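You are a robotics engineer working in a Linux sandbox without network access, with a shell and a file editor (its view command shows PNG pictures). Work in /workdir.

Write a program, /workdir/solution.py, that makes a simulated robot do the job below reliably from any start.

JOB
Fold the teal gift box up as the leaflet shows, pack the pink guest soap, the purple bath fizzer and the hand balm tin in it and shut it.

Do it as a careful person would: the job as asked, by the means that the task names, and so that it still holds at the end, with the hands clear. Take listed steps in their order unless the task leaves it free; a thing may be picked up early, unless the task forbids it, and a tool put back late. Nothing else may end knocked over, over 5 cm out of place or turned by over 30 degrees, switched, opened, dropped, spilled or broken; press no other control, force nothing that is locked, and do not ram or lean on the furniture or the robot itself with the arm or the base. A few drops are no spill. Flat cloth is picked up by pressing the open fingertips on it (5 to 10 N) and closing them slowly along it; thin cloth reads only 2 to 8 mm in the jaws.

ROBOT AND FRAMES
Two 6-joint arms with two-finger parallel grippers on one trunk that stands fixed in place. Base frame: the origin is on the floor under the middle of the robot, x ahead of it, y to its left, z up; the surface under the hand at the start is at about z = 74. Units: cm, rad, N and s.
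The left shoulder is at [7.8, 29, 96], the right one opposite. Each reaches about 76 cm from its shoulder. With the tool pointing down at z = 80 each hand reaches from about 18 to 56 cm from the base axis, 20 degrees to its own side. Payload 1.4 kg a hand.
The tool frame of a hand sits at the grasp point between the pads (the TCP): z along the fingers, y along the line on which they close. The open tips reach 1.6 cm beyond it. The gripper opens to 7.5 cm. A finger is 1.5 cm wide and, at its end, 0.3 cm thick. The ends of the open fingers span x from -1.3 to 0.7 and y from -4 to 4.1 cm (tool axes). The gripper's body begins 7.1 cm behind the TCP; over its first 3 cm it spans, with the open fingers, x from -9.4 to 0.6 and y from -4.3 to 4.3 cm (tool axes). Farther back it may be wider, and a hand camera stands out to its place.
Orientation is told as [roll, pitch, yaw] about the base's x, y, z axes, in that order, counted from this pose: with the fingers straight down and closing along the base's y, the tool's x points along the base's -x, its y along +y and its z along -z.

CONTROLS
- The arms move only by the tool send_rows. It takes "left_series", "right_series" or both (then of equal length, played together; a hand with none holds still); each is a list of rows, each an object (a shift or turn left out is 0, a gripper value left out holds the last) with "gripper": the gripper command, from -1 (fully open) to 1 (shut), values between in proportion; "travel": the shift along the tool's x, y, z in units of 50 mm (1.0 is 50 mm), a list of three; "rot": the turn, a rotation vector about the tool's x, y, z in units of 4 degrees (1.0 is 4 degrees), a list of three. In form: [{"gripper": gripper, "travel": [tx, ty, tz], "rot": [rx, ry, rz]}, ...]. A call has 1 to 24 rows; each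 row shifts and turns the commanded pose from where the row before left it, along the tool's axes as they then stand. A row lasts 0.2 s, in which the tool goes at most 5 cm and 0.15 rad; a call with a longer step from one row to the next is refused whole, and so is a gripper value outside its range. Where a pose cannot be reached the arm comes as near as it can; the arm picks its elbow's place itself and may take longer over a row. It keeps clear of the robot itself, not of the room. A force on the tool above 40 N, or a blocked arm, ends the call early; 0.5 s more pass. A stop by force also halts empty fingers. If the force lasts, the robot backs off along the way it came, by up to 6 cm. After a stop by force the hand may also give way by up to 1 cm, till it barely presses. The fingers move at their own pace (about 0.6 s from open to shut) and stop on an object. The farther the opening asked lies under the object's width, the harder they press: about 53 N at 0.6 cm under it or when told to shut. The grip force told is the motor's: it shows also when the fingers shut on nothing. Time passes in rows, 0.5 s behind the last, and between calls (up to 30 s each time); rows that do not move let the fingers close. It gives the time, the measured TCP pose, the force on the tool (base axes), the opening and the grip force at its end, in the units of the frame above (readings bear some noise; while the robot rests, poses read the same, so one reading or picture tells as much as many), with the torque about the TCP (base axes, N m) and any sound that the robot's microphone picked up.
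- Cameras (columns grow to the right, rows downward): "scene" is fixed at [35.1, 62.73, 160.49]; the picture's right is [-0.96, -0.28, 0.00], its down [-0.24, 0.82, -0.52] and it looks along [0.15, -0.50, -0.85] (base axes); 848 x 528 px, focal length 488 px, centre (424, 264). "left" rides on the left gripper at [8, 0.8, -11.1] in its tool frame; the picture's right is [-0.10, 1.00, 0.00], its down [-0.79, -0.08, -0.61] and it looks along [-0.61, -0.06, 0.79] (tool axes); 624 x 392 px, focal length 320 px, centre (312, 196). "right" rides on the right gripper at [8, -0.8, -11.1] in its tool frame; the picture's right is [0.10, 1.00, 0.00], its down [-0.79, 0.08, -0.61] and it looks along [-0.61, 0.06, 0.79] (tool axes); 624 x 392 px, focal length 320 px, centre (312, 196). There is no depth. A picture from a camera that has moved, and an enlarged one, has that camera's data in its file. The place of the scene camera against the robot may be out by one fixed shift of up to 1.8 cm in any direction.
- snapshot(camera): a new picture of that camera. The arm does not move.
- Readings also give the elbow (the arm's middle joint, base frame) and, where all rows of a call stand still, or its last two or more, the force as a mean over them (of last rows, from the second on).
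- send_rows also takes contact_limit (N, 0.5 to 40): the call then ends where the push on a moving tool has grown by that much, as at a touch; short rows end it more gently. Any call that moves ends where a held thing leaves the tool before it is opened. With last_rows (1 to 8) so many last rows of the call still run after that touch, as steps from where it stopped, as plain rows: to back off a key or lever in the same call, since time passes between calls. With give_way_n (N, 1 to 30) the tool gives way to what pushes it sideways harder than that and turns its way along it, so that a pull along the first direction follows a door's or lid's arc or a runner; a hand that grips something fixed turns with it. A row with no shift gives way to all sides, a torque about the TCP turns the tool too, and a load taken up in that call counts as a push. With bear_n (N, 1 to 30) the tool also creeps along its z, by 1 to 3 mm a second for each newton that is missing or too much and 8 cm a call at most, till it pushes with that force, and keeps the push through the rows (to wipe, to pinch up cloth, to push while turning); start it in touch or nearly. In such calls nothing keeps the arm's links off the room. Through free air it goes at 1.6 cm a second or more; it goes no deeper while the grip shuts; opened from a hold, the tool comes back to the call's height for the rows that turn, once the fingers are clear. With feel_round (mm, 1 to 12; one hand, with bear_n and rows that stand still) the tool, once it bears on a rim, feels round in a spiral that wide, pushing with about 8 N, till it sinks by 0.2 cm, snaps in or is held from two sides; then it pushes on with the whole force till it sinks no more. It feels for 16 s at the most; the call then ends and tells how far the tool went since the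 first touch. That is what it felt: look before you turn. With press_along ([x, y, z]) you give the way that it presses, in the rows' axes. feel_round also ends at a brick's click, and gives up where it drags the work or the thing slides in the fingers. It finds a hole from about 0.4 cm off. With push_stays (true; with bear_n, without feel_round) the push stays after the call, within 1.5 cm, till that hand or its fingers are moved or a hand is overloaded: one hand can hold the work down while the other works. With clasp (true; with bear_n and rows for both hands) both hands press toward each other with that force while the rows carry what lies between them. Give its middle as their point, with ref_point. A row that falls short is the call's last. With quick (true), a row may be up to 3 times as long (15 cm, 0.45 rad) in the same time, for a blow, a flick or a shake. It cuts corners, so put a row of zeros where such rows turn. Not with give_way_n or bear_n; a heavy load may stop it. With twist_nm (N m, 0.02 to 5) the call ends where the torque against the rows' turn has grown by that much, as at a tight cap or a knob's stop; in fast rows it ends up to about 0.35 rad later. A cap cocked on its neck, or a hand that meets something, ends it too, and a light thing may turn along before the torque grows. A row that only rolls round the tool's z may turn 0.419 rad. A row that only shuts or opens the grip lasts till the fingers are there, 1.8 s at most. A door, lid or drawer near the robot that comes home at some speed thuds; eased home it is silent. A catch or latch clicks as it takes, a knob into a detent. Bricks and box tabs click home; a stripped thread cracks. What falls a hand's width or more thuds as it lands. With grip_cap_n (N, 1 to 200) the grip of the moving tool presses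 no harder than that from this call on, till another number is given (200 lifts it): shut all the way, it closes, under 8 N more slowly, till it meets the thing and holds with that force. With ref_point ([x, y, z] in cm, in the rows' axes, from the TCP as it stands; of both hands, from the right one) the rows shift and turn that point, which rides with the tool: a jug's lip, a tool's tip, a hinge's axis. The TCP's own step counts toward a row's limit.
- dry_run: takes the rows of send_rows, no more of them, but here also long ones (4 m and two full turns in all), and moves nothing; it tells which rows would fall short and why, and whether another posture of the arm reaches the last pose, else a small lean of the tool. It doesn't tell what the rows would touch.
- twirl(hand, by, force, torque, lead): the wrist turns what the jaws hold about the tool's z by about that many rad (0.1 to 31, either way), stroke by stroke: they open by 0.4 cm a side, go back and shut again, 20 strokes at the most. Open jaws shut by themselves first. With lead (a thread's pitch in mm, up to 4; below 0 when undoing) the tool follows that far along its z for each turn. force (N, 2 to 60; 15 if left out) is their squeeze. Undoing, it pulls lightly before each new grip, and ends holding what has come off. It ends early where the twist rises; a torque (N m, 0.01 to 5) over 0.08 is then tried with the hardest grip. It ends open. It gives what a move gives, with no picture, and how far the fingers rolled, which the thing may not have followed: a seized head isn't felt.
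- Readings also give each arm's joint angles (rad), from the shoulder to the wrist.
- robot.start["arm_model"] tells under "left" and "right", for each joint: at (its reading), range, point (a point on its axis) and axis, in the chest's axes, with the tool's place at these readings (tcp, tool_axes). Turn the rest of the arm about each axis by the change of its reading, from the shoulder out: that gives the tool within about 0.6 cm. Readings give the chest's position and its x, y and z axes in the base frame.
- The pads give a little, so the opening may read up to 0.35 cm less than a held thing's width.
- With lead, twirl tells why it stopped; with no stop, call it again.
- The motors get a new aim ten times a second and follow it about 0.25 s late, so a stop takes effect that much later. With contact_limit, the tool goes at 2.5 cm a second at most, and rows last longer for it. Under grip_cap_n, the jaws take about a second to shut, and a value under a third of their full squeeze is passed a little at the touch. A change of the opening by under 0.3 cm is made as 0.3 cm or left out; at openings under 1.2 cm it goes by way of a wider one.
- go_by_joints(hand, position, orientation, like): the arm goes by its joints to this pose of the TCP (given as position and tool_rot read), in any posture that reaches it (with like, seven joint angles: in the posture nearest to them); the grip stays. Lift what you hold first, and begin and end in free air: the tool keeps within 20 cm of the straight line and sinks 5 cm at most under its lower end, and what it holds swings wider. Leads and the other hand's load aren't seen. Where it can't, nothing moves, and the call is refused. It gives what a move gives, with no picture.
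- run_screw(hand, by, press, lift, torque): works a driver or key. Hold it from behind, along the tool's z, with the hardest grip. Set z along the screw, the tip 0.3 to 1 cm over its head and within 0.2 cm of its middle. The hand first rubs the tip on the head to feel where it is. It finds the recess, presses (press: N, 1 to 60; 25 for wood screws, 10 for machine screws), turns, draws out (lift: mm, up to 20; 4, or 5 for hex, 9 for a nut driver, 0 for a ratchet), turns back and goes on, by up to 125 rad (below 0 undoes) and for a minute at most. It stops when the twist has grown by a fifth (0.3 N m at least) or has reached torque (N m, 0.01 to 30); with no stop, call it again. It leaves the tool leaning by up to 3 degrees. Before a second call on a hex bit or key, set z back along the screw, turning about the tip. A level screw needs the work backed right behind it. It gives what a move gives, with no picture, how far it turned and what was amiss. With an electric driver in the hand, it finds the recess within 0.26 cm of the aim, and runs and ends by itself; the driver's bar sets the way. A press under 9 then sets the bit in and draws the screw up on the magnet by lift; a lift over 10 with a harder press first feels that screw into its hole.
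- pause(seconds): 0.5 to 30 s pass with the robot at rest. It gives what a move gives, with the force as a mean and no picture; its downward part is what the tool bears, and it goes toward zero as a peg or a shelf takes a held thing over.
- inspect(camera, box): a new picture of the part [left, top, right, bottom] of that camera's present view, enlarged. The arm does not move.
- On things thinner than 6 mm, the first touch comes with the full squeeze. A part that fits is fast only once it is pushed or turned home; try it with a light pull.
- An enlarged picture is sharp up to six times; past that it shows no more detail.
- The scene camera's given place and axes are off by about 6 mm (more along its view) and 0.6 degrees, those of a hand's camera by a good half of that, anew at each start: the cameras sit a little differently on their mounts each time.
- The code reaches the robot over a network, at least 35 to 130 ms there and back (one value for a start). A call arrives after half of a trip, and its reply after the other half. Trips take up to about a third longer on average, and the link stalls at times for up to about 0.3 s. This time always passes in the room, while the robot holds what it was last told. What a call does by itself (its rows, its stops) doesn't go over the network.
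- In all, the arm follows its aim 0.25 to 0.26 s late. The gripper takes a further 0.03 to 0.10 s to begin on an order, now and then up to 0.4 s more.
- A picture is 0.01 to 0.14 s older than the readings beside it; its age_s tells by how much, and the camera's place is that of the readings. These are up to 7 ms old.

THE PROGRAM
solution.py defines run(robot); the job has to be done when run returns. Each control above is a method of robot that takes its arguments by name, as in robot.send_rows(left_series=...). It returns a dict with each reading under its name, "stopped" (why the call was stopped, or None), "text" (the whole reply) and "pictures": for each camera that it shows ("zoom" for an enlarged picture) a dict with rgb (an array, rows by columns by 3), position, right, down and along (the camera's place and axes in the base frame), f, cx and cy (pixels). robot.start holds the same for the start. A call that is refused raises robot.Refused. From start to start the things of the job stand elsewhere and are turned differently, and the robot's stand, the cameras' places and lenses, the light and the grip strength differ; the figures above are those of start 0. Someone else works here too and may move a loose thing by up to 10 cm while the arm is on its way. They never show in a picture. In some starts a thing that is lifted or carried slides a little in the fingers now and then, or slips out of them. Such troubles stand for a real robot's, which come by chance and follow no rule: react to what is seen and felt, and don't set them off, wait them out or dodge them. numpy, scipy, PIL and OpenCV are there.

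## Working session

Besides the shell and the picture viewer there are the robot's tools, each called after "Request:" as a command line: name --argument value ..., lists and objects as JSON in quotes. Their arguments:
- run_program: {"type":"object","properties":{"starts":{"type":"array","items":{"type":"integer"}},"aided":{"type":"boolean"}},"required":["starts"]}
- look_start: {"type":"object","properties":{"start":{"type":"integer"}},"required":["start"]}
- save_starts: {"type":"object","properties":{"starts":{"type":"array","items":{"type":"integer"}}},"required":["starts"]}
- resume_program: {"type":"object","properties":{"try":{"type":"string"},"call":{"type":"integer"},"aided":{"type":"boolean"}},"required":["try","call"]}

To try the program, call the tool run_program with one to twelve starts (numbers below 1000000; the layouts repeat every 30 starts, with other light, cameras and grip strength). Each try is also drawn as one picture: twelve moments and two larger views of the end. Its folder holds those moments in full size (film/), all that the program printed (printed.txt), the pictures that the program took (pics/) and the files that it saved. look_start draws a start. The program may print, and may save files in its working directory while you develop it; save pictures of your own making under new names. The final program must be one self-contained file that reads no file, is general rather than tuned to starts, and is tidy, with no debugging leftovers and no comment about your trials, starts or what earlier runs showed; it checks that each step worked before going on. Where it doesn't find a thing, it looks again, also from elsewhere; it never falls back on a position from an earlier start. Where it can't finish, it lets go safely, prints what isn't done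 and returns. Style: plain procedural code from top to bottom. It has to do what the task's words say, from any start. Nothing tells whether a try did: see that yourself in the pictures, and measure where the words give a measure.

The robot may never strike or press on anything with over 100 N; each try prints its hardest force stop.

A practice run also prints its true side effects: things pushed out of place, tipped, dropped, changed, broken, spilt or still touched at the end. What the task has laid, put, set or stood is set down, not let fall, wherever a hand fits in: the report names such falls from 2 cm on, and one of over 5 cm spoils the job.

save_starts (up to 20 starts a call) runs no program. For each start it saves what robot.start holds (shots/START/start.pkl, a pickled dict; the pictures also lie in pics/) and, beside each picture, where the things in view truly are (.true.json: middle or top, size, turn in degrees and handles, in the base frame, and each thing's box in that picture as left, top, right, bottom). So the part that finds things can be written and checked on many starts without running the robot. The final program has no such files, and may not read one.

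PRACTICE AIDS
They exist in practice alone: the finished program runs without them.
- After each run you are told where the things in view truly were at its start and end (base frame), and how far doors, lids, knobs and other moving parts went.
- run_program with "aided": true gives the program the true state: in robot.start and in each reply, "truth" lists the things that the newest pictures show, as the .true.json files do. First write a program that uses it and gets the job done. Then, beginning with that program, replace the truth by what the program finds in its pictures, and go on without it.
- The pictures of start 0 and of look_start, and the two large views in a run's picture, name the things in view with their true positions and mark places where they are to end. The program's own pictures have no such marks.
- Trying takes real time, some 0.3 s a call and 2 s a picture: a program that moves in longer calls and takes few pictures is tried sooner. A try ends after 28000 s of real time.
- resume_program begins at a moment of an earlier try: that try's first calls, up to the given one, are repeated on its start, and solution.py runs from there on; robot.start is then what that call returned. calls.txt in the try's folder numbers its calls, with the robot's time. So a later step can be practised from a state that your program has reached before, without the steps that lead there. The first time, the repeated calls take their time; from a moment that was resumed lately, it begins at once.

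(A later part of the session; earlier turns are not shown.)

```bash
cd /workdir && ls && wc -l src/*.py && cat src/a_core.py src/b_model.py
```

```text
a.png
all.png
b.png
build.py
clear.py
d2.py
d3.py
d4.py
design.py
dev.py
exp.py
exp_lid.py
exph.py
exph_old.py
harness.py
kin1.py
kin2.py
kin3.py
lg.sh
mock.py
mockall.sh
mont.py
o1.txt
o2.txt
obs.pkl
obs2.pkl
old
pics
plat.py
rect.py
rect2.py
runs
shape.py
shots
solution.py
src
start0
stiff.py
t.py
tips.py
  179 src/a_core.py
   91 src/b_model.py
  160 src/c_vis.py
  205 src/d_move.py
  132 src/e_cal.py
  112 src/f_look.py
  170 src/g_table.py
  198 src/h_things.py
  332 src/i_fold.py
   98 src/j_main.py
 1677 total
"""Folds the teal gift box as its leaflet shows, packs the soap, the fizzer and the tin, and shuts it.

The arms are first calibrated on the flat blank. After each step a jointed model of the box is
fitted to both hand cameras' pictures, and the step is repeated if its creases aren't as they
should be. A RuntimeError stands for a step that went wrong. Units: cm, N, degrees.
"""
import re

import numpy as np
import cv2
from scipy.spatial.transform import Rotation

TABLE = 74.0
HANDS = ("left", "right")
SIDE = {"left": 1, "right": -1}
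TIP = np.array([0.0, 0.0, 1.6])           # middle of the shut fingertips, tool frame
APEXES = np.array([[0.55, -3.9, 1.6], [0.55, 3.9, 1.6]])    # the open fingertips' corners on the camera's side
SHOULDER = {hand: np.array([6.0, 30.0 * SIDE[hand]]) for hand in HANDS}
UP = np.array([0.0, 0.0, 1.0])
TEAL = 0.3                                # log(green / red) above which a pixel is card


# ---------------------------------------------------------------- geometry

def unit(v):
    v = np.asarray(v, float)
    return v / np.linalg.norm(v)


def cross(a, b):
    return np.array([a[1] * b[2] - a[2] * b[1], a[2] * b[0] - a[0] * b[2], a[0] * b[1] - a[1] * b[0]])


def turn(vec):
    """Rotation matrix of a rotation vector (rad)."""
    return cv2.Rodrigues(np.asarray(vec, float))[0]


def turn_vec(rot):
    return Rotation.from_matrix(rot).as_rotvec()


def pose(rot=None, at=(0, 0, 0)):
    T = np.eye(4)
    if rot is not None:
        T[:3, :3] = rot
    T[:3, 3] = at
    return T


def inv(T):
    return pose(T[:3, :3].T, -T[:3, :3].T @ T[:3, 3])


def apply(T, points):
    return np.asarray(points, float) @ T[:3, :3].T + T[:3, 3]


def about(point, vec):
    """Pose that turns by a rotation vector about an axis through a point."""
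    rot = turn(vec)
    return pose(rot, point - rot @ point)


def nudge(x):
    """Pose of a shift and a rotation vector."""
    return pose(turn(x[3:]), x[:3])


def flat_pose(x, y, yaw_deg):
    return pose(turn(UP * np.radians(yaw_deg)), (x, y, TABLE))


def bearing(v):
    return np.degrees(np.arctan2(v[1], v[0]))


def yaw_of(T):
    return bearing(T[:, 0])


def wrap(deg):
    return (deg + 180.0) % 360.0 - 180.0


def blend(A, B, t):
    rot = A[:3, :3] @ turn(t * turn_vec(A[:3, :3].T @ B[:3, :3]))
    return pose(rot, A[:3, 3] + t * (B[:3, 3] - A[:3, 3]))


def heading(deg):
    return np.array([np.cos(np.radians(deg)), np.sin(np.radians(deg)), 0.0])


def swing(rot, lean, toward):
    """Swings the fingers by `lean` degrees toward the direction `toward`."""
    return turn(cross(heading(toward), UP) * np.radians(lean)) @ rot


def aim(face, lean=0.0, toward=0.0):
    """Tool axes: fingers down and camera on the side `face` (degrees about z), then swung."""
    x = heading(face)
    return swing(np.stack([x, cross(-UP, x), -UP], axis=1), lean, toward)


def low_corner(rot, aside=0.0):
    """The lowest corner of a fingertip that stands `aside` of the tool's middle, in the tool frame."""
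    return np.array([-0.55 * np.sign(rot[2, 0]), aside, TIP[2]])


def backed(T, distance):
    return T @ pose(None, (0, 0, -distance))


def raised(T, height):
    return pose(None, (0, 0, height)) @ T


def tool_at(point, rot, on_tool=TIP):
    """Tool pose that brings the point `on_tool` to `point`."""
    return pose(rot, np.asarray(point, float) - rot @ on_tool)


# ---------------------------------------------------------------- arms

def other(hand):
    return HANDS[hand == "left"]


def make_arm(start, hand):
    model = start["arm_model"][hand]
    used = [0, 1, 3, 4, 5, 6]
    chest = pose(np.array(start["chest axes"]).T, start["chest position"])
    u, _, vt = np.linalg.svd(np.array(model["tool_axes"]).T)
    return {"at": np.array(model["at"])[used], "range": np.array(model["range"])[used],
            "point": apply(chest, np.array(model["point"])[used]),
            "axis": np.array([unit(chest[:3, :3] @ model["axis"][i]) for i in used]),
            "tool": chest @ pose(u @ vt, model["tcp"])}


def forward(arm, q):
    """Tool pose, and a point and the direction of each joint's axis."""
    T = np.eye(4)
    points, axes = [], []
    for p, a, d in zip(arm["point"], arm["axis"], q - arm["at"]):
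        points.append(T[:3, :3] @ p + T[:3, 3])
        axes.append(T[:3, :3] @ a)
        T = T @ about(p, a * d)
    return T @ arm["tool"], np.array(points), np.array(axes)


def solve_joints(arm, goal, q, limits=None):
    """Joint angles nearest to a tool pose, and by how much (cm) they miss it."""
    q = np.array(q, float)
    low, high = (arm["range"] if limits is None else limits).T
    for _ in range(40):
        T, points, axes = forward(arm, q)
        err = np.r_[goal[:3, 3] - T[:3, 3], 15 * turn_vec(goal[:3, :3] @ T[:3, :3].T)]
        miss = np.linalg.norm(err)
        if miss < 0.02:
            break
        J = np.vstack([np.cross(axes, T[:3, 3] - points).T, 15 * axes.T])
        slope = J.T @ err
        J = J * ~(((q <= low) & (slope < 0)) | ((q >= high) & (slope > 0)))
        step = np.linalg.solve(J.T @ J + 0.5 * np.eye(6), J.T @ err)
        moved = np.clip(q + step * 0.4 / max(0.4, np.abs(step).max()), low, high)
        if np.abs(moved - q).max() < 2e-4:
            break
        q = moved
    return q, miss


def read_pose(reply, hand):
    rot = Rotation.from_euler("xyz", reply[hand + "_tool_rot"]).as_matrix()
    return pose(rot @ np.diag([-1.0, 1.0, -1.0]), reply[hand + "_position"])


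def read_joints(reply, hand):
    return np.array(reply[hand + "_joint angles"])[[0, 1, 3, 4, 5, 6]]


# ---------------------------------------------------------------- the blank

THICK = 0.26
MIDDLE = np.array([0.0, 5.6, 0.0])        # the blank's centre of mass


def mirrored(outline):
    return [(-u, v) for u, v in reversed(outline)]


def both_halves(half):
    return half + mirrored(half)


def make_panels():
    """Each panel of the flat blank: parent, a point of its crease, the crease's direction, outline.
    Box frame: origin under the middle of the floor, u across, v toward the lid, z up."""
    panels = {"floor": (None, (0, 0), (1, 0, 0), both_halves([(9.65, -8.15), (9.65, 8.15)])),
              "front": ("floor", (0, -8.15), (-1, 0, 0), both_halves([(9.75, -13.45), (9.7, -8.15)])),
              "top": ("front", (0, -13.45), (-1, 0, 0), both_halves([(9.3, -14.2), (9.3, -13.45)])),
              "inner": ("top", (0, -14.2), (-1, 0, 0),
                        both_halves([(3.4, -19.3), (3.8, -19.62), (6.8, -19.62), (7.2, -19.3),
                                     (9.0, -19.3), (9.3, -14.2)])),
              "back": ("floor", (0, 8.15), (1, 0, 0), both_halves([(9.6, 8.15), (9.6, 13.45)])),
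              "lid": ("back", (0, 13.45), (1, 0, 0), both_halves([(9.2, 13.45), (9.2, 28.8)])),
              "flap": ("lid", (0, 28.8), (1, 0, 0), both_halves([(8.65, 28.8), (7.5, 33.25)]))}
    for s, sign in (("+", 1), ("-", -1)):
        for name, parent, at, axis, outline in (
                ("side", "floor", (9.65, 0), (0, -sign, 0), [(9.65, -7.9), (14.9, -7.9), (14.9, 7.9), (9.65, 7.9)]),
                ("front ear", "side" + s, (0, -7.9), (-1, 0, 0),
                 [(9.9, -7.9), (9.9, -13.85), (13.65, -13.85), (14.7, -11.8), (14.7, -7.9)]),
                ("back ear", "side" + s, (0, 7.9), (1, 0, 0),
                 [(14.7, 7.9), (14.7, 11.8), (13.65, 13.85), (9.9, 13.85), (9.9, 7.9)]),
                ("wing", "lid", (9.2, 0), (0, -sign, 0),
                 [(9.2, 14.1), (9.9, 14.2), (10.75, 14.65), (11.7, 15.6), (12.75, 17.25), (13.6, 19.0),
                  (13.6, 26.3), (9.2, 28.2)])):
            panels[name + s] = (parent, (sign * at[0], at[1]), axis, outline if sign > 0 else mirrored(outline))
    return {name: {"parent": parent, "crease": np.array([*at, THICK / 2]), "axis": np.array(axis, float),
                   "outline": np.array(outline)} for name, (parent, at, axis, outline) in panels.items()}


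PANELS = make_panels()
SLOTS = [np.array([(a, -7.85), (a, -7.35), (b, -7.35), (b, -7.85)]) for a, b in ((3.55, 7.15), (-7.15, -3.55))]


def hinge(name, angle):
    return about(PANELS[name]["crease"], PANELS[name]["axis"] * np.radians(angle))


def panel_poses(folds):
    """Pose of each panel in the box frame, for the creases' angles. Floor and back wall
    share a crease that stays on the table: both their angles count from the table."""
    poses = {"floor": hinge("back", -folds.get("floor", 0))}
    for name, panel in list(PANELS.items())[1:]:
        parent = np.eye(4) if name == "back" else poses[panel["parent"]]
        poses[name] = parent @ hinge(name, folds[name]) if folds.get(name) else parent
    return poses


def panel_corners(poses):
    return [p["outline"] @ T[:3, :2].T + T[:3, 2] * THICK / 2 + T[:3, 3] for p, T in zip(PANELS.values(), poses.values())]


def inside(points, outline):
    """Which 2-D points lie in a polygon."""
    a, b = outline, np.roll(outline, -1, axis=0)
    x, y = points[:, :1], points[:, 1:2]
    slope = (b[:, 0] - a[:, 0]) / (b[:, 1] - a[:, 1] + 1e-12)
    return (((a[:, 1] > y) != (b[:, 1] > y)) & (x < a[:, 0] + slope * (y - a[:, 1]))).sum(1) % 2 == 1


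def make_rim(spacing=0.6):
    """Points along all panels' outlines: panel index, place, outward normal, and whether it is a crease."""
    index, places, normals = [], [], []
    loops = [(i, p["outline"]) for i, p in enumerate(PANELS.values())] + [(0, slot) for slot in SLOTS]
    for i, outline in loops:
        for a, b in zip(outline, np.roll(outline, -1, axis=0)):
            count = int(round(np.linalg.norm(b - a) / spacing))
            for t in (np.arange(count) + 0.5) / max(count, 1):
                index.append(i)
                places.append([*(a + t * (b - a)), THICK / 2])
                normals.append(unit([b[1] - a[1], a[0] - b[0], 0]))
    index, places, normals = np.array(index), np.array(places), np.array(normals)
    beyond = (places + 0.05 * normals)[:, :2]
    crease = np.any([inside(beyond, p["outline"]) & (index != i) for i, p in enumerate(PANELS.values())], axis=0)
    return {"panel": index, "at": places, "out": normals, "crease": crease}


RIM = make_rim()
```

```bash
cd /workdir && cat src/c_vis.py src/d_move.py
```

```text
# ---------------------------------------------------------------- pictures

GRID = 0.5                                # cm a pixel in views from above
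GRID_X, GRID_Y = np.arange(0, 100, GRID), np.arange(-70, 85, GRID)
GROUND = np.stack(np.broadcast_arrays(GRID_X[:, None], GRID_Y, TABLE), axis=-1)


def camera_pose(picture):
    u, _, vt = np.linalg.svd(np.stack([picture["right"], picture["down"], picture["along"]], axis=1))
    return pose(u @ vt, picture["position"])


def pixels(picture, points):
    """Pixel places of points given in the camera's frame."""
    depth = np.maximum(points[..., 2:], 0.5)
    return points[..., :2] / depth * picture["f"] + (picture["cx"] - 0.5, picture["cy"] - 0.5)


def in_view(picture, points, margin=3):
    height, width = picture["rgb"].shape[:2]
    places = pixels(picture, points)
    return (points[..., 2] > 3) & (places > margin).all(-1) & (places < (width - 1 - margin, height - 1 - margin)).all(-1)


def sample(image, places):
    flat = places.reshape(-1, places.shape[-2], 2).astype(np.float32)
    values = cv2.remap(image, flat[..., 0], flat[..., 1], cv2.INTER_LINEAR, borderMode=cv2.BORDER_REPLICATE)
    return values.reshape(places.shape[:-1] + image.shape[2:])


def log_colours(picture):
    return np.log(cv2.GaussianBlur(picture["rgb"].astype(np.float32), (0, 0), 0.8) + 6)


def tealness(picture):
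    colours = log_colours(picture)
    return colours[..., 1] - colours[..., 0] - picture.get("cast", 0)


def from_above(picture, camera, image, height=0.0):
    """An image of the picture's size, laid on a level plane: rows along x, columns along y; and what of it is in view."""
    points = apply(inv(camera), GROUND + height * UP)
    return sample(image, pixels(picture, points)), in_view(picture, points)


def colour_cast(picture, camera):
    """How much greener than usual a camera shows the blank, which has to be in view."""
    teal, seen = from_above(picture, camera, tealness(picture))
    seen &= (np.abs(GRID_X - 46) < 24)[:, None] & (np.abs(GRID_Y - 22) < 38)
    return np.percentile(teal[seen], 92) - 0.62


def wood_colour(pictures, box):
    """The colour that a camera shows round the flat blank."""
    local = apply(inv(box), GROUND)
    around = (np.abs(local[..., 0]) < 22) & (np.abs(local[..., 1] - 7) < 32)
    colours = []
    for picture in pictures:
        colour, seen = from_above(picture, picture["pose"], log_colours(picture))
        colours.append(colour[around & seen & (colour[..., 2] - colour[..., 0] < -0.2)])
    return np.median(np.concatenate(colours), axis=0)


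def colour_masks(picture, wood):
    """Which pixels show the table, the card and each of the things, by their colour against the table's."""
    red, green, blue = np.moveaxis(log_colours(picture) - wood, -1, 0)
    blue = blue - red
    green = green - red - blue / 3
    return {"table": (np.abs(green) < 0.06) & (np.abs(blue) < 0.16) & (red > -0.8),
            "brown": (blue < 0.16) & (red > -1.0), "card": tealness(picture) > TEAL,
            "soap": (green < -0.045) & (green > -0.22) & (blue > 0.14) & (blue < 0.48) & (red > -0.65),
            "fizzer": (green < -0.12) & (blue > 0.48), "tin": (green > 0.07) & (blue < -0.12)}


def find_blank(picture, camera):
    """Where the flat blank covers the most teal, and the share of it that is seen teal."""
    teal, seen = from_above(picture, camera, tealness(picture), THICK)
    votes = cv2.copyMakeBorder((np.where(teal > TEAL, 1.0, -0.3) * seen).astype(np.float32), 72, 72, 72, 72, cv2.BORDER_CONSTANT)
    best = (-np.inf, None)
    for yaw in range(0, 360, 3):
        shape = np.zeros((145, 145), np.float32)
        for panel in PANELS.values():
            corners = panel["outline"] @ flat_pose(0, 0, yaw)[:2, :2].T / GRID + 72
            cv2.fillPoly(shape, [np.round(corners[:, ::-1] * 16).astype(np.int32)], 1.0, shift=4)
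        score = cv2.matchTemplate(votes, shape, cv2.TM_CCORR) / shape.sum()
        row, column = np.unravel_index(score.argmax(), score.shape)
        if score[row, column] > best[0]:
            best = (score[row, column], flat_pose(GRID_X[row], GRID_Y[column], yaw))
    return best[1], best[0]


def covered(poses, eye, points, short_of=None):
    """Which rays from the eye through the points meet a panel (at least `short_of` cm before the point)."""
    hit = np.zeros(len(points), bool)
    for name, T in poses.items():
        back = inv(T)
        e, p = apply(back, eye), apply(back, points)
        t = (THICK / 2 - e[2]) / (p[:, 2] - e[2] + 1e-9)
        ok = (t > 0) & ~hit
        if short_of is not None:
            ok &= (1 - t) * np.linalg.norm(p - e, axis=1) > short_of
        at = (e + t[ok, None] * (p[ok] - e))[:, :2]
        within = inside(at, PANELS[name]["outline"])
        if name == "floor":
            within &= ~(inside(at, SLOTS[0]) | inside(at, SLOTS[1]))
        hit[ok] |= within
    return hit


def fit_flat(picture, view, reaches=(24, 12, 6, 3, 3)):
    """Fits the view (box frame to camera frame) to the flat blank's outline. Also gives the fit's
    information matrix, and how many points of the outline agree with it."""
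    teal = tealness(picture)
    poses = panel_poses({})
    rim, out = RIM["at"][~RIM["crease"]], RIM["out"][~RIM["crease"]]
    for reach in reaches:
        eye = inv(view)[:3, 3]
        at = rim + np.where(((eye - rim) * out).sum(1) > 0, -1, 1)[:, None] * UP * THICK / 2
        points = apply(view, at)
        places = pixels(picture, points)
        along = pixels(picture, apply(view, at + 0.1 * np.cross(UP, out))) - places
        normals = along[:, ::-1] * (1, -1) / (np.linalg.norm(along, axis=1)[:, None] + 1e-9)
        normals *= np.sign(((pixels(picture, apply(view, at + 0.1 * out)) - places) * normals).sum(1))[:, None]
        use = in_view(picture, points) & ~covered(poses, eye, rim + 0.4 * out)
        if use.sum() < 20:
            return view, np.zeros((6, 6)), 0
        points, places, normals = points[use], places[use], normals[use]
        steps = np.arange(-reach - 3, reach + 3.1, 0.5)
        profile = sample(teal, places[:, None] + normals[:, None] * steps[:, None])
        drop = (profile[:, 4:-8] - profile[:, 8:-4]) * ((profile[:, :-12] > TEAL) & (profile[:, 12:] < TEAL - 0.1))
        drop *= 1 - 0.3 * np.abs(steps[6:-6]) / reach
        found = drop.max(1) > 0.15
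        points, normals, off = points[found], normals[found], steps[6:-6][drop.argmax(1)][found]
        slope = np.c_[normals, -(normals * points[:, :2]).sum(1) / points[:, 2]] * (picture["f"] / points[:, 2:])
        J = np.c_[slope, np.cross(points, slope)]
        x = np.zeros(6)
        for scale in (reach, reach / 2, reach / 4, max(reach / 6, 0.7)):
            weight = 1 / (1 + ((J @ x - off) / scale) ** 2) ** 2
            information = J.T @ (J * weight[:, None]) + np.diag([0.5] * 3 + [200] * 3)
            x = np.linalg.solve(information, J.T @ (weight * off))
        view = nudge(x) @ view
    return view, information, int((np.abs(J @ x - off) < 1.2).sum())


def find_apexes(pictures, mount):
    """Pixel places of the two open fingertips: the tops of what stays dark in all of a hand's pictures."""
    green = np.median([cv2.GaussianBlur(p["rgb"][..., 1].astype(np.float32), (0, 0), 0.6) for p in pictures], axis=0)
    places = []
    for u, v in np.round(pixels(pictures[0], apply(inv(mount), APEXES))).astype(int):
        patch = cv2.resize(green[v - 30:v + 40, u - 35:u + 35], None, fx=4, fy=4, interpolation=cv2.INTER_LINEAR)
        dark = patch < (np.percentile(patch[-40:], 8) + np.median(patch[:60])) / 2
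        count, labels, stats, _ = cv2.connectedComponentsWithStats(dark.astype(np.uint8))
        if count < 2:
            return None
        rows, columns = np.nonzero(labels == 1 + stats[1:, cv2.CC_STAT_AREA].argmax())
        top = rows < rows.min() + 8
        places.append((u - 35 + (columns[top].mean() - 1.5) / 4, v - 30 + (rows.min() - 2) / 4))
    return np.array(places)


# ---------------------------------------------------------------- moving

STIFFNESS = np.array([80.0, 80, 80, 10, 10, 10])          # of the joints' control, N m per rad
FLEX = np.radians([0.15, 0.05, 0.02, 0.6, 0.55, 0.4])      # beyond the motors, rad per N m
FRICTION = np.array([0.4, 0.7, 0.7, 0.06, 0.06, 0.06])    # N m
NO_PUSH = np.zeros(3)


def connect(robot):
    """All that the program knows of the robot, the table, the box and the things to pack."""
    start = robot.start
    return {"robot": robot, "reply": start, "clicks": 0,
            "arm": {h: make_arm(start, h) for h in HANDS},
            "command": {h: read_pose(start, h) for h in HANDS},
            "width": {h: start[h + "_grip_width"] for h in HANDS},
            "aim": {}, "unsure": set(), "tip": {h: TIP for h in HANDS},
            "dq": {h: np.zeros(6) for h in HANDS}, "mount": {h: np.zeros(6) for h in HANDS},
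            "cast": {}, "wood": {}, "folds": dict.fromkeys(PANELS, 0.0), "things": {}}


def motor_torque(rig, hand):
    q = read_joints(rig["reply"], hand)
    return STIFFNESS * (solve_joints(rig["arm"][hand], rig["command"][hand], q)[0] - q)


def joints(rig, hand):
    """The true joint angles."""
    return read_joints(rig["reply"], hand) + rig["dq"][hand] - FLEX * motor_torque(rig, hand)


def actual(rig, hand):
    arm, reply = rig["arm"][hand], rig["reply"]
    return forward(arm, joints(rig, hand))[0] @ inv(forward(arm, read_joints(reply, hand))[0]) @ read_pose(reply, hand)


def levers(arm, q, tip):
    """Joint torques (N m) per newton at the fingertips."""
    T, points, axes = forward(arm, q)
    return np.cross(axes, apply(T, tip) - points) / 100


def felt(rig, hand):
    """The force that the fingertips exert, from how far the joints lag behind their command."""
    lever = levers(rig["arm"][hand], read_joints(rig["reply"], hand), rig["tip"][hand])
    return np.linalg.lstsq(lever / FRICTION[:, None], motor_torque(rig, hand) / FRICTION, rcond=None)[0]


def aimed(rig, hand):
    return rig["aim"].get(hand) or (actual(rig, hand), NO_PUSH, rig["width"][hand])


def limits(rig, hand):
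    """The range of the true joint angles that moves are planned in: short of the ends, the elbow never straight."""
    span = rig["arm"][hand]["range"] + rig["dq"][hand][:, None] + (0.05, -0.05)
    span[2, 0] = 0.55
    return span


def command_for(rig, hand, q, push):
    """The pose to command so that the arm stands at the true joint angles q and exerts the force `push`."""
    arm = rig["arm"][hand]
    return forward(arm, q - rig["dq"][hand] + levers(arm, q, rig["tip"][hand]) @ push * (1 / STIFFNESS + FLEX))[0]


def rows_between(A, B, step=4.9, twist=0.145):
    d = inv(A) @ B
    return max(1, int(np.ceil(max(np.linalg.norm(d[:3, 3]) / step, np.linalg.norm(turn_vec(d[:3, :3])) / twist) - 1e-6)))


def send(rig, commands, **options):
    """Plays equally long lists of (commanded pose, opening) for one or both hands."""
    rows, poses = {h: [] for h in commands}, {h: [rig["command"][h]] for h in commands}
    for goals in zip(*commands.values()):
        count = max(rows_between(poses[h][-1], goal) for h, (goal, _) in zip(commands, goals))
        for hand, (goal, width) in zip(commands, goals):
            first, rig["width"][hand] = poses[hand][-1], width
            for t in (np.arange(count) + 1) / count:
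                poses[hand].append(blend(first, goal, t))
                step = inv(poses[hand][-2]) @ poses[hand][-1]
                rows[hand].append({"travel": (step[:3, 3] / 5).tolist(), "gripper": float(np.clip(1 - width / 3.75, -1, 1)),
                                   "rot": (np.degrees(turn_vec(step[:3, :3])) / 4).tolist()})
    for first in range(0, len(rows[hand]), 24):
        reply = rig["reply"] = rig["robot"].send_rows(**{h + "_series": r[first:first + 24] for h, r in rows.items()}, **options)
        short = re.search(r"\(row (\d+):[^)]*short by ([\d.]+) cm", reply["text"])
        for hand in commands:
            rig["command"][hand] = poses[hand][:first + 25][-1]
            if short:
                A, B = poses[hand][first + int(short[1]) - 1:][:2]
                rig["command"][hand] = blend(B, A, min(1, float(short[2]) / max(0.1, np.linalg.norm(B[:3, 3] - A[:3, 3]))))
            if reply["stopped"]:
                rig["command"][hand] = read_pose(reply, hand)
        rig["clicks"] += sum(line.count("click") for line in re.findall(r"heard: (.*)", reply["text"]))
        if short or reply["stopped"]:
            rig["unsure"] |= set(commands)
            rig["aim"].clear()
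            raise RuntimeError(reply["stopped"] or "an arm fell short of its way")


def glide(rig, paths, step=2.5, **options):
    """Moves through waypoints (tool pose, force to exert, opening or None), `step` cm a row."""
    commands = {h: [] for h in paths}
    last = {h: aimed(rig, h) for h in paths}
    q = {h: joints(rig, h) for h in paths}
    for k in range(max(len(p) for p in paths.values())):
        goals = {h: p[min(k, len(p) - 1)] for h, p in paths.items()}
        goals = {h: (T, push, last[h][2] if width is None else width) for h, (T, push, width) in goals.items()}
        count = max(max(rows_between(last[h][0], goals[h][0], step, min(0.13, 0.08 * step + 0.03)),
                        int(np.ceil(np.linalg.norm(goals[h][1] - last[h][1]) / (4 * step)))) for h in paths)
        for h in paths:
            (A, push_a, width_a), (B, push_b, width_b) = last[h], goals[h]
            for t in (np.arange(count) + 1) / count:
                q[h] = solve_joints(rig["arm"][h], blend(A, B, t), q[h], limits(rig, h))[0]
                commands[h].append((command_for(rig, h, q[h], push_a + t * (push_b - push_a)), width_a + t * (width_b - width_a)))
        last = goals
    rig["aim"].update(last)
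    send(rig, commands, **options)


def best_joints(rig, hand, T, q=None):
    """Joint angles for a pose, with the wrist rolled whichever way reaches it, and their miss."""
    q = joints(rig, hand) if q is None else q
    best = None
    for roll in (q[5], -1.4, 0, 1.4):
        found = solve_joints(rig["arm"][hand], T, np.r_[q[:5], roll], limits(rig, hand))
        if best is None or found[1] < best[1] - 0.05:
            best = found
        if found[1] < 0.05:
            break
    return best


def reaches(rig, hand, T):
    q, miss = best_joints(rig, hand, T)
    return miss < 0.1 and q[2] > 0.7


def plain(T, width=None):
    return T, NO_PUSH, width


def transit(rig, goals):
    """Goes up till clear of the box, over to each goal by the joints, and down to it."""
    height = max(8, 3.5 + np.concatenate(panel_corners(panel_poses(rig["folds"])))[:, 2].max())
    paths = {}
    for hand, (T, _, width) in goals.items():
        arm, now = rig["arm"][hand], actual(rig, hand)
        first, last = (raised(P, max(0, TABLE + height + TIP[2] - P[2, 3])) for P in (now, T))
        qa = solve_joints(arm, first, joints(rig, hand), limits(rig, hand))[0]
        qb = best_joints(rig, hand, last, qa)[0]
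        paths[hand] = [plain(now), plain(forward(arm, qa)[0])]
        paths[hand] += [plain(forward(arm, qa + t * (qb - qa))[0], width) for t in (0.25, 0.5, 0.75, 1)] + [plain(T)] * 2
    glide(rig, paths, 3.5)


def make_room(rig, hand, y):
    """Parks the other hand, unless it is well clear of this one's work at y."""
    s = -SIDE[hand]
    if s * actual(rig, other(hand))[1, 3] < min(s * y + 24, 33):
        transit(rig, {other(hand): plain(tool_at((28, 35 * s, 94), aim(180 - 20 * s)))})


def grip(rig, hand, width, **options):
    """Moves the fingers alone, and gives the opening that they come to."""
    rig["aim"][hand] = (*aimed(rig, hand)[:2], width)
    send(rig, {hand: [(rig["command"][hand], width)]}, **options)
    return rig["reply"][hand + "_grip_width"]


def let_go(rig, hand, width=3.0):
    grip(rig, hand, width)
    glide(rig, {hand: [plain(backed(aimed(rig, hand)[0], 4))]}, 2)


def retreat(rig, hand, distance):
    now = actual(rig, hand)
    glide(rig, {hand: [plain(backed(now, 0.5)), plain(backed(now, distance))]})


def find_command(rig, hand):
    """Finds the pose that the arm was last told, by letting it come to rest on it from two sides."""
    arm, width, rests = rig["arm"][hand], rig["width"][hand], []
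    q = solve_joints(arm, rig["command"][hand], read_joints(rig["reply"], hand))[0]
    for offset in (0.04, -0.04):
        send(rig, {hand: [(forward(arm, q + offset)[0], width)] * 2 + [(forward(arm, q)[0], width)]})
        rests.append(read_pose(rig["reply"], hand))
    rig["command"][hand] = blend(*rests, 0.5)
    rig["aim"].pop(hand, None)
    rig["unsure"].discard(hand)


def stand_clear(rig):
    """After a mishap: both hands let go and draw back."""
    for hand in HANDS * 2:
        try:
            if actual(rig, hand)[2, 3] < TABLE + 8 or rig["reply"][hand + "_gripper_force"] > 3:
                grip(rig, hand, min(7.5, rig["reply"][hand + "_grip_width"] + 2))
                retreat(rig, hand, 7)
            if hand in rig["unsure"]:
                now = actual(rig, hand)
                glide(rig, {hand: [plain(blend(now, tool_at((30, 28 * SIDE[hand], 96), now[:3, :3]), 0.2))]})
                find_command(rig, hand)
        except RuntimeError as error:
            print(f"The {hand} hand was held up in drawing back: {error}")
```

```bash
cd /workdir && cat src/e_cal.py src/f_look.py
```

```text
# ---------------------------------------------------------------- calibration

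SPREAD = np.r_[np.radians([0.8, 0.8, 1.0, 2.0, 2.0, 4.0]), [0.4] * 3, np.radians([0.4] * 3)]    # joints, camera mount
ARM_NOISE = np.r_[[0.1] * 3, np.radians([0.3] * 3)]
HOME = {"left": (26, 22), "right": (26, -8)}              # where the hands look at the box from


def lookout(x, y):
    return plain(tool_at((x, y, 96), aim(180, 5, 180)), 7.5)


def take(rig, hand):
    """A new picture, with the camera's true pose as far as it is known."""
    picture = dict(rig["robot"].snapshot(camera=hand)["pictures"][hand], cast=rig["cast"].get(hand, 0), hand=hand)
    picture["pose"] = actual(rig, hand) @ inv(read_pose(rig["reply"], hand)) @ camera_pose(picture) @ nudge(rig["mount"][hand])
    return picture


def least_squares(residuals, x, rounds=3):
    for _ in range(rounds):
        now = residuals(x)
        J = np.array([(residuals(x + 1e-4 * e) - now) / 1e-4 for e in np.eye(len(x))]).T
        x = x - np.linalg.lstsq(J, now, rcond=None)[0]
    return x


def view_error(rig, sight, offsets, box):
    """How far a measured view of the box is from the one that follows from the arm's joints, in units of its noise."""
    tool = forward(rig["arm"][sight["hand"]], sight["joints"] + offsets[:6])[0]
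    d = sight["view"] @ inv(box) @ tool @ sight["mount"] @ nudge(offsets[6:])
    return sight["weight"] @ np.r_[d[:3, 3], turn_vec(d[:3, :3])]


def calibrate(rig, sights, box, apexes):
    """Finds the offsets of both arms' joints and cameras together with the blank's pose; gives that and the misfits."""
    def unpack(x):
        return box @ nudge(np.r_[x[:2], 0, 0, 0, x[2]]), {"left": x[3:15], "right": x[15:]}

    def residuals(x):
        B, offsets = unpack(x)
        parts = [x[:3] / (2.0, 2.0, 0.05), x[3:] / np.tile(SPREAD, 2)]
        parts += [view_error(rig, sight, offsets[sight["hand"]], B) for sight in sights]
        for hand, (picture, mount, places) in apexes.items():
            parts.append((pixels(picture, apply(inv(mount @ nudge(offsets[hand][6:])), APEXES)) - places).ravel() / 1.5)
        return np.concatenate(parts)

    x = np.concatenate([np.zeros(3)] + [np.r_[rig["dq"][h], rig["mount"][h]] for h in HANDS])
    B, offsets = unpack(least_squares(residuals, x, 2))
    for hand in HANDS:
        rig["dq"][hand], rig["mount"][hand] = offsets[hand][:6], offsets[hand][6:]
    return B, [np.linalg.norm(view_error(rig, sight, offsets[sight["hand"]], B)) for sight in sights]


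def sight_flat(rig, hand, box, rough):
    """Takes a picture of the flat blank and measures the camera's pose against it; None if that fails."""
    picture = take(rig, hand)
    if hand not in rig["cast"]:
        picture["cast"] = rig["cast"][hand] = colour_cast(picture, picture["pose"])
    view = inv(picture["pose"]) @ box
    guesses = np.random.default_rng(0).normal(size=(12 if rough else 3, 6)) * (1, 1, 1, 0.04, 0.04, 0.06)
    fits = [fit_flat(picture, nudge(x * (k > 0)) @ view, (40, 24, 12, 6, 3, 3)) for k, x in enumerate(guesses)]
    view, information, agreeing = max(fits, key=lambda fit: fit[2])
    if agreeing < 60:
        return None
    arm, reply = rig["arm"][hand], rig["reply"]
    noise = 9 * np.linalg.inv(information) + np.diag(ARM_NOISE ** 2)
    return {"hand": hand, "picture": picture, "view": view, "joints": joints(rig, hand) - rig["dq"][hand],
            "mount": inv(forward(arm, read_joints(reply, hand))[0]) @ camera_pose(picture),
            "weight": np.linalg.cholesky(np.linalg.inv(noise)).T}


def within_reach(rig, hand, T):
    """The pose, drawn toward the shoulder until the arm reaches it with ease."""
    T = T.copy()
    for _ in range(12):
        if reaches(rig, hand, T):
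            break
        T[:2, 3] += 2 * unit((24, 24 * SIDE[hand]) - T[:2, 3])
    return T


def spot_blank(rig, attempt):
    """The blank's rough pose, from the scene camera and else from the hands."""
    picture = dict(rig["robot"].snapshot(camera="scene")["pictures"]["scene"])
    picture["cast"] = colour_cast(picture, camera_pose(picture))
    finds = [find_blank(picture, camera_pose(picture))]
    if attempt or finds[0][1] < 0.5:
        for hand, y in (("left", 36), ("left", 20), ("right", 0), ("right", -20)):
            make_room(rig, hand, y)
            transit(rig, {hand: lookout(30, y)})
            picture = take(rig, hand)
            finds.append(find_blank(picture, picture["pose"]))
    box, share = max(finds[attempt % 2:], key=lambda find: find[1])
    if share < 0.35:
        raise RuntimeError("no flat blank in view")
    return box


def survey(rig, box):
    """Looks at the flat blank with both hands from several sides and calibrates on it. Gives the pictures."""
    sights, apexes = [], {}
    for hand in HANDS:
        s, pictures = SIDE[hand], []
        make_room(rig, hand, -40 * s)
        views = [lookout(*HOME[hand])]
        for face, lean, toward, height in ((0, 0, 0, 18), (60, 15, 0, 12), (0, 25, 180, 14),
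                                           (-75, 0, 0, 12), (-85, 20, 90, 9), (-30, 20, -90, 10)):
            at = box[:3, 3] - 5 * heading(s * face) + UP * height
            at[:2] = np.clip(at[:2], (32, -15), (44, 28 + 10 * s))
            views.insert(-1, plain(within_reach(rig, hand, tool_at(at, aim(180 + s * face, lean, s * toward))), 7.5))
        for view in views:
            transit(rig, {hand: view})
            sight = sight_flat(rig, hand, box, rough=len(pictures) < 3)
            if sight:
                sights.append(sight)
                pictures.append(sight["picture"])
                box, misfits = calibrate(rig, sights, box, apexes)
        if len(pictures) < 4:
            raise RuntimeError(f"the {hand} camera didn't make out the blank")
        rig["wood"][hand] = wood_colour(pictures, box)
        mount = inv(read_pose(rig["robot"].start, hand)) @ camera_pose(rig["robot"].start["pictures"][hand])
        places = find_apexes(pictures, mount)
        if places is not None:
            apexes[hand] = (pictures[0], mount, places)
    for _ in range(3):
        rig["box"], misfits = calibrate(rig, sights, box, apexes)
        if max(misfits) < 6:
            return [dict(sight["picture"], pose=rig["box"] @ inv(sight["view"])) for sight in sights]
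        sights.pop(np.argmax(misfits))
    raise RuntimeError("the views of the blank disagree")


# ---------------------------------------------------------------- seeing the box

def climb(score, x, steps, halvings):
    """Changes one number at a time as long as the score rises, in ever smaller steps."""
    x, best = np.array(x, float), score(np.array(x, float))
    for level in range(halvings):
        for _ in range(8):
            before = best
            for move in np.diag(steps)[np.nonzero(steps)] / 2 ** level:
                for tried in (x + move, x - move):
                    value = score(tried)
                    if value > best:
                        x, best = tried, value
                        break
            if best == before:
                break
    return x, best


def silhouette(picture, polygons):
    """Mask of what polygons in the base frame cover in a picture."""
    mask = np.zeros(picture["rgb"].shape[:2], np.uint8)
    places = np.round(pixels(picture, apply(inv(picture["pose"]), np.concatenate(polygons))) * 16).astype(np.int32)
    for polygon in np.split(places, np.cumsum([len(p) for p in polygons])[:-1]):
        cv2.fillConvexPoly(mask, cv2.convexHull(polygon), 1, shift=4)
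    return mask


def card_evidence(rig, picture):
    """For each pixel a vote for or against card, and how much it looks like a cut edge amid card."""
    masks = colour_masks(picture, rig["wood"][picture["hand"]])
    ridge = cv2.morphologyEx(np.clip(tealness(picture), 0, 0.55), cv2.MORPH_BLACKHAT, np.ones((7, 7), np.uint8))
    return dict(picture, votes=masks["card"].astype(np.int8) - masks["brown"], ridge=cv2.GaussianBlur(ridge, (0, 0), 1.5))


def box_score(pictures, box, folds):
    poses = {name: box @ T for name, T in panel_poses(folds).items()}
    polygons = panel_corners(poses)
    cut = ~RIM["crease"]
    each = np.array(list(poses.values()))[RIM["panel"][cut]]
    rim = np.einsum("nij,nj->ni", each[:, :3, :3], RIM["at"][cut]) + each[:, :3, 3]
    rim = rim[(each[:, 2, :3] * RIM["out"][cut]).sum(1) > 0.3]
    score = 0.0
    for picture in pictures:
        score += cv2.sumElems(picture["votes"] * silhouette(picture, polygons).view(np.int8))[0]
        if len(rim):
            score += 50 * sample(picture["ridge"], pixels(picture, apply(inv(picture["pose"]), rim))).sum()
    return score


def fit_box(pictures, box, folds, names):
    """Fits the box's place and the named creases' angles. Gives the score, the place and all angles."""
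    def state(x):
        return box @ pose(None, (*x[:2], 0)) @ about(MIDDLE, UP * np.radians(x[2])), {**folds, **dict(zip(names, x[3:]))}

    def score(x):
        return box_score(pictures, *state(x)) - 0.3 * np.abs(x - first)[3:].sum() - 100 * np.maximum(lowest - x[3:], 0).sum()

    first = np.r_[0, 0, 0, [folds[name] for name in names]]
    lowest = np.array([-60 if "ear" in name else 0 for name in names])
    x, _ = climb(score, first, np.r_[2, 2, 6, np.zeros(len(names))], 4)
    for k, low in enumerate(lowest, 3):
        x = max([x] + [np.r_[x[:k], angle, x[k + 1:]] for angle in range(low, 130, 6)], key=score)
    x, best = climb(score, x, np.r_[0.4, 0.4, 1.2, np.full(len(names), 8)], 4)
    return best, *state(x)


def agreement(pictures, box, folds):
    """The share of the card, as seen or as modelled, on which the two agree."""
    polygons = [apply(box, corners) for corners in panel_corners(panel_poses(folds))]
    votes = np.array([picture["votes"] for picture in pictures])
    model = np.array([silhouette(picture, polygons) for picture in pictures]) > 0
    return (model & (votes > 0)).sum() / ((votes > 0).sum() + (model & (votes < 0)).sum() + 1)


def look(rig, expected):
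    """Finds the box's place and the angles of the creases in `expected`, which may as well be unchanged."""
    for attempt, (ahead, left) in enumerate(((0, 0), (8, 12), (8, -14))):
        transit(rig, {hand: lookout(x + ahead, y + left) for hand, (x, y) in HOME.items()})
        pictures = [card_evidence(rig, take(rig, hand)) for hand in HANDS]
        guesses = [(rig["box"], {**rig["folds"], **expected})] + [(rig["box"], rig["folds"])] * bool(expected)
        _, box, folds = max((fit_box(pictures, *guess, list(expected)) for guess in guesses), key=lambda fit: fit[0])
        if agreement(pictures, box, folds) < 0.8:
            turned = [box @ about(MIDDLE, UP * np.radians(angle)) for angle in (0, -40, 40)]
            _, box, folds = max((fit_box(pictures, B, folds, list(PANELS)) for B in turned), key=lambda fit: fit[0])
        if agreement(pictures, box, folds) >= 0.8 - 0.05 * attempt:
            rig["box"], rig["folds"] = box, folds
            return
    raise RuntimeError("the box can't be made out")


def carry_out(rig, what, work, goal, place=None):
    """Does a step and looks at the result, a few times if need be. The goal gives for some
    creases the least, the usual and the greatest angle; `place` first puts the box where it is needed."""
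    for _ in range(4):
        if place:
            place()
        try:
            work()
            trouble = None
        except RuntimeError as error:
            trouble = error
            stand_clear(rig)
        look(rig, {name: usual for name, (_, usual, _) in goal.items()})
        wrong = [f"{name} at {rig['folds'][name]:.0f} degrees" for name, (low, _, high) in goal.items()
                 if not low <= rig["folds"][name] <= high]
        if not trouble and not wrong:
            return
        print(f"Trouble with {what}: {trouble or ', '.join(wrong)}.")
    raise RuntimeError(f"{what} didn't work")
```

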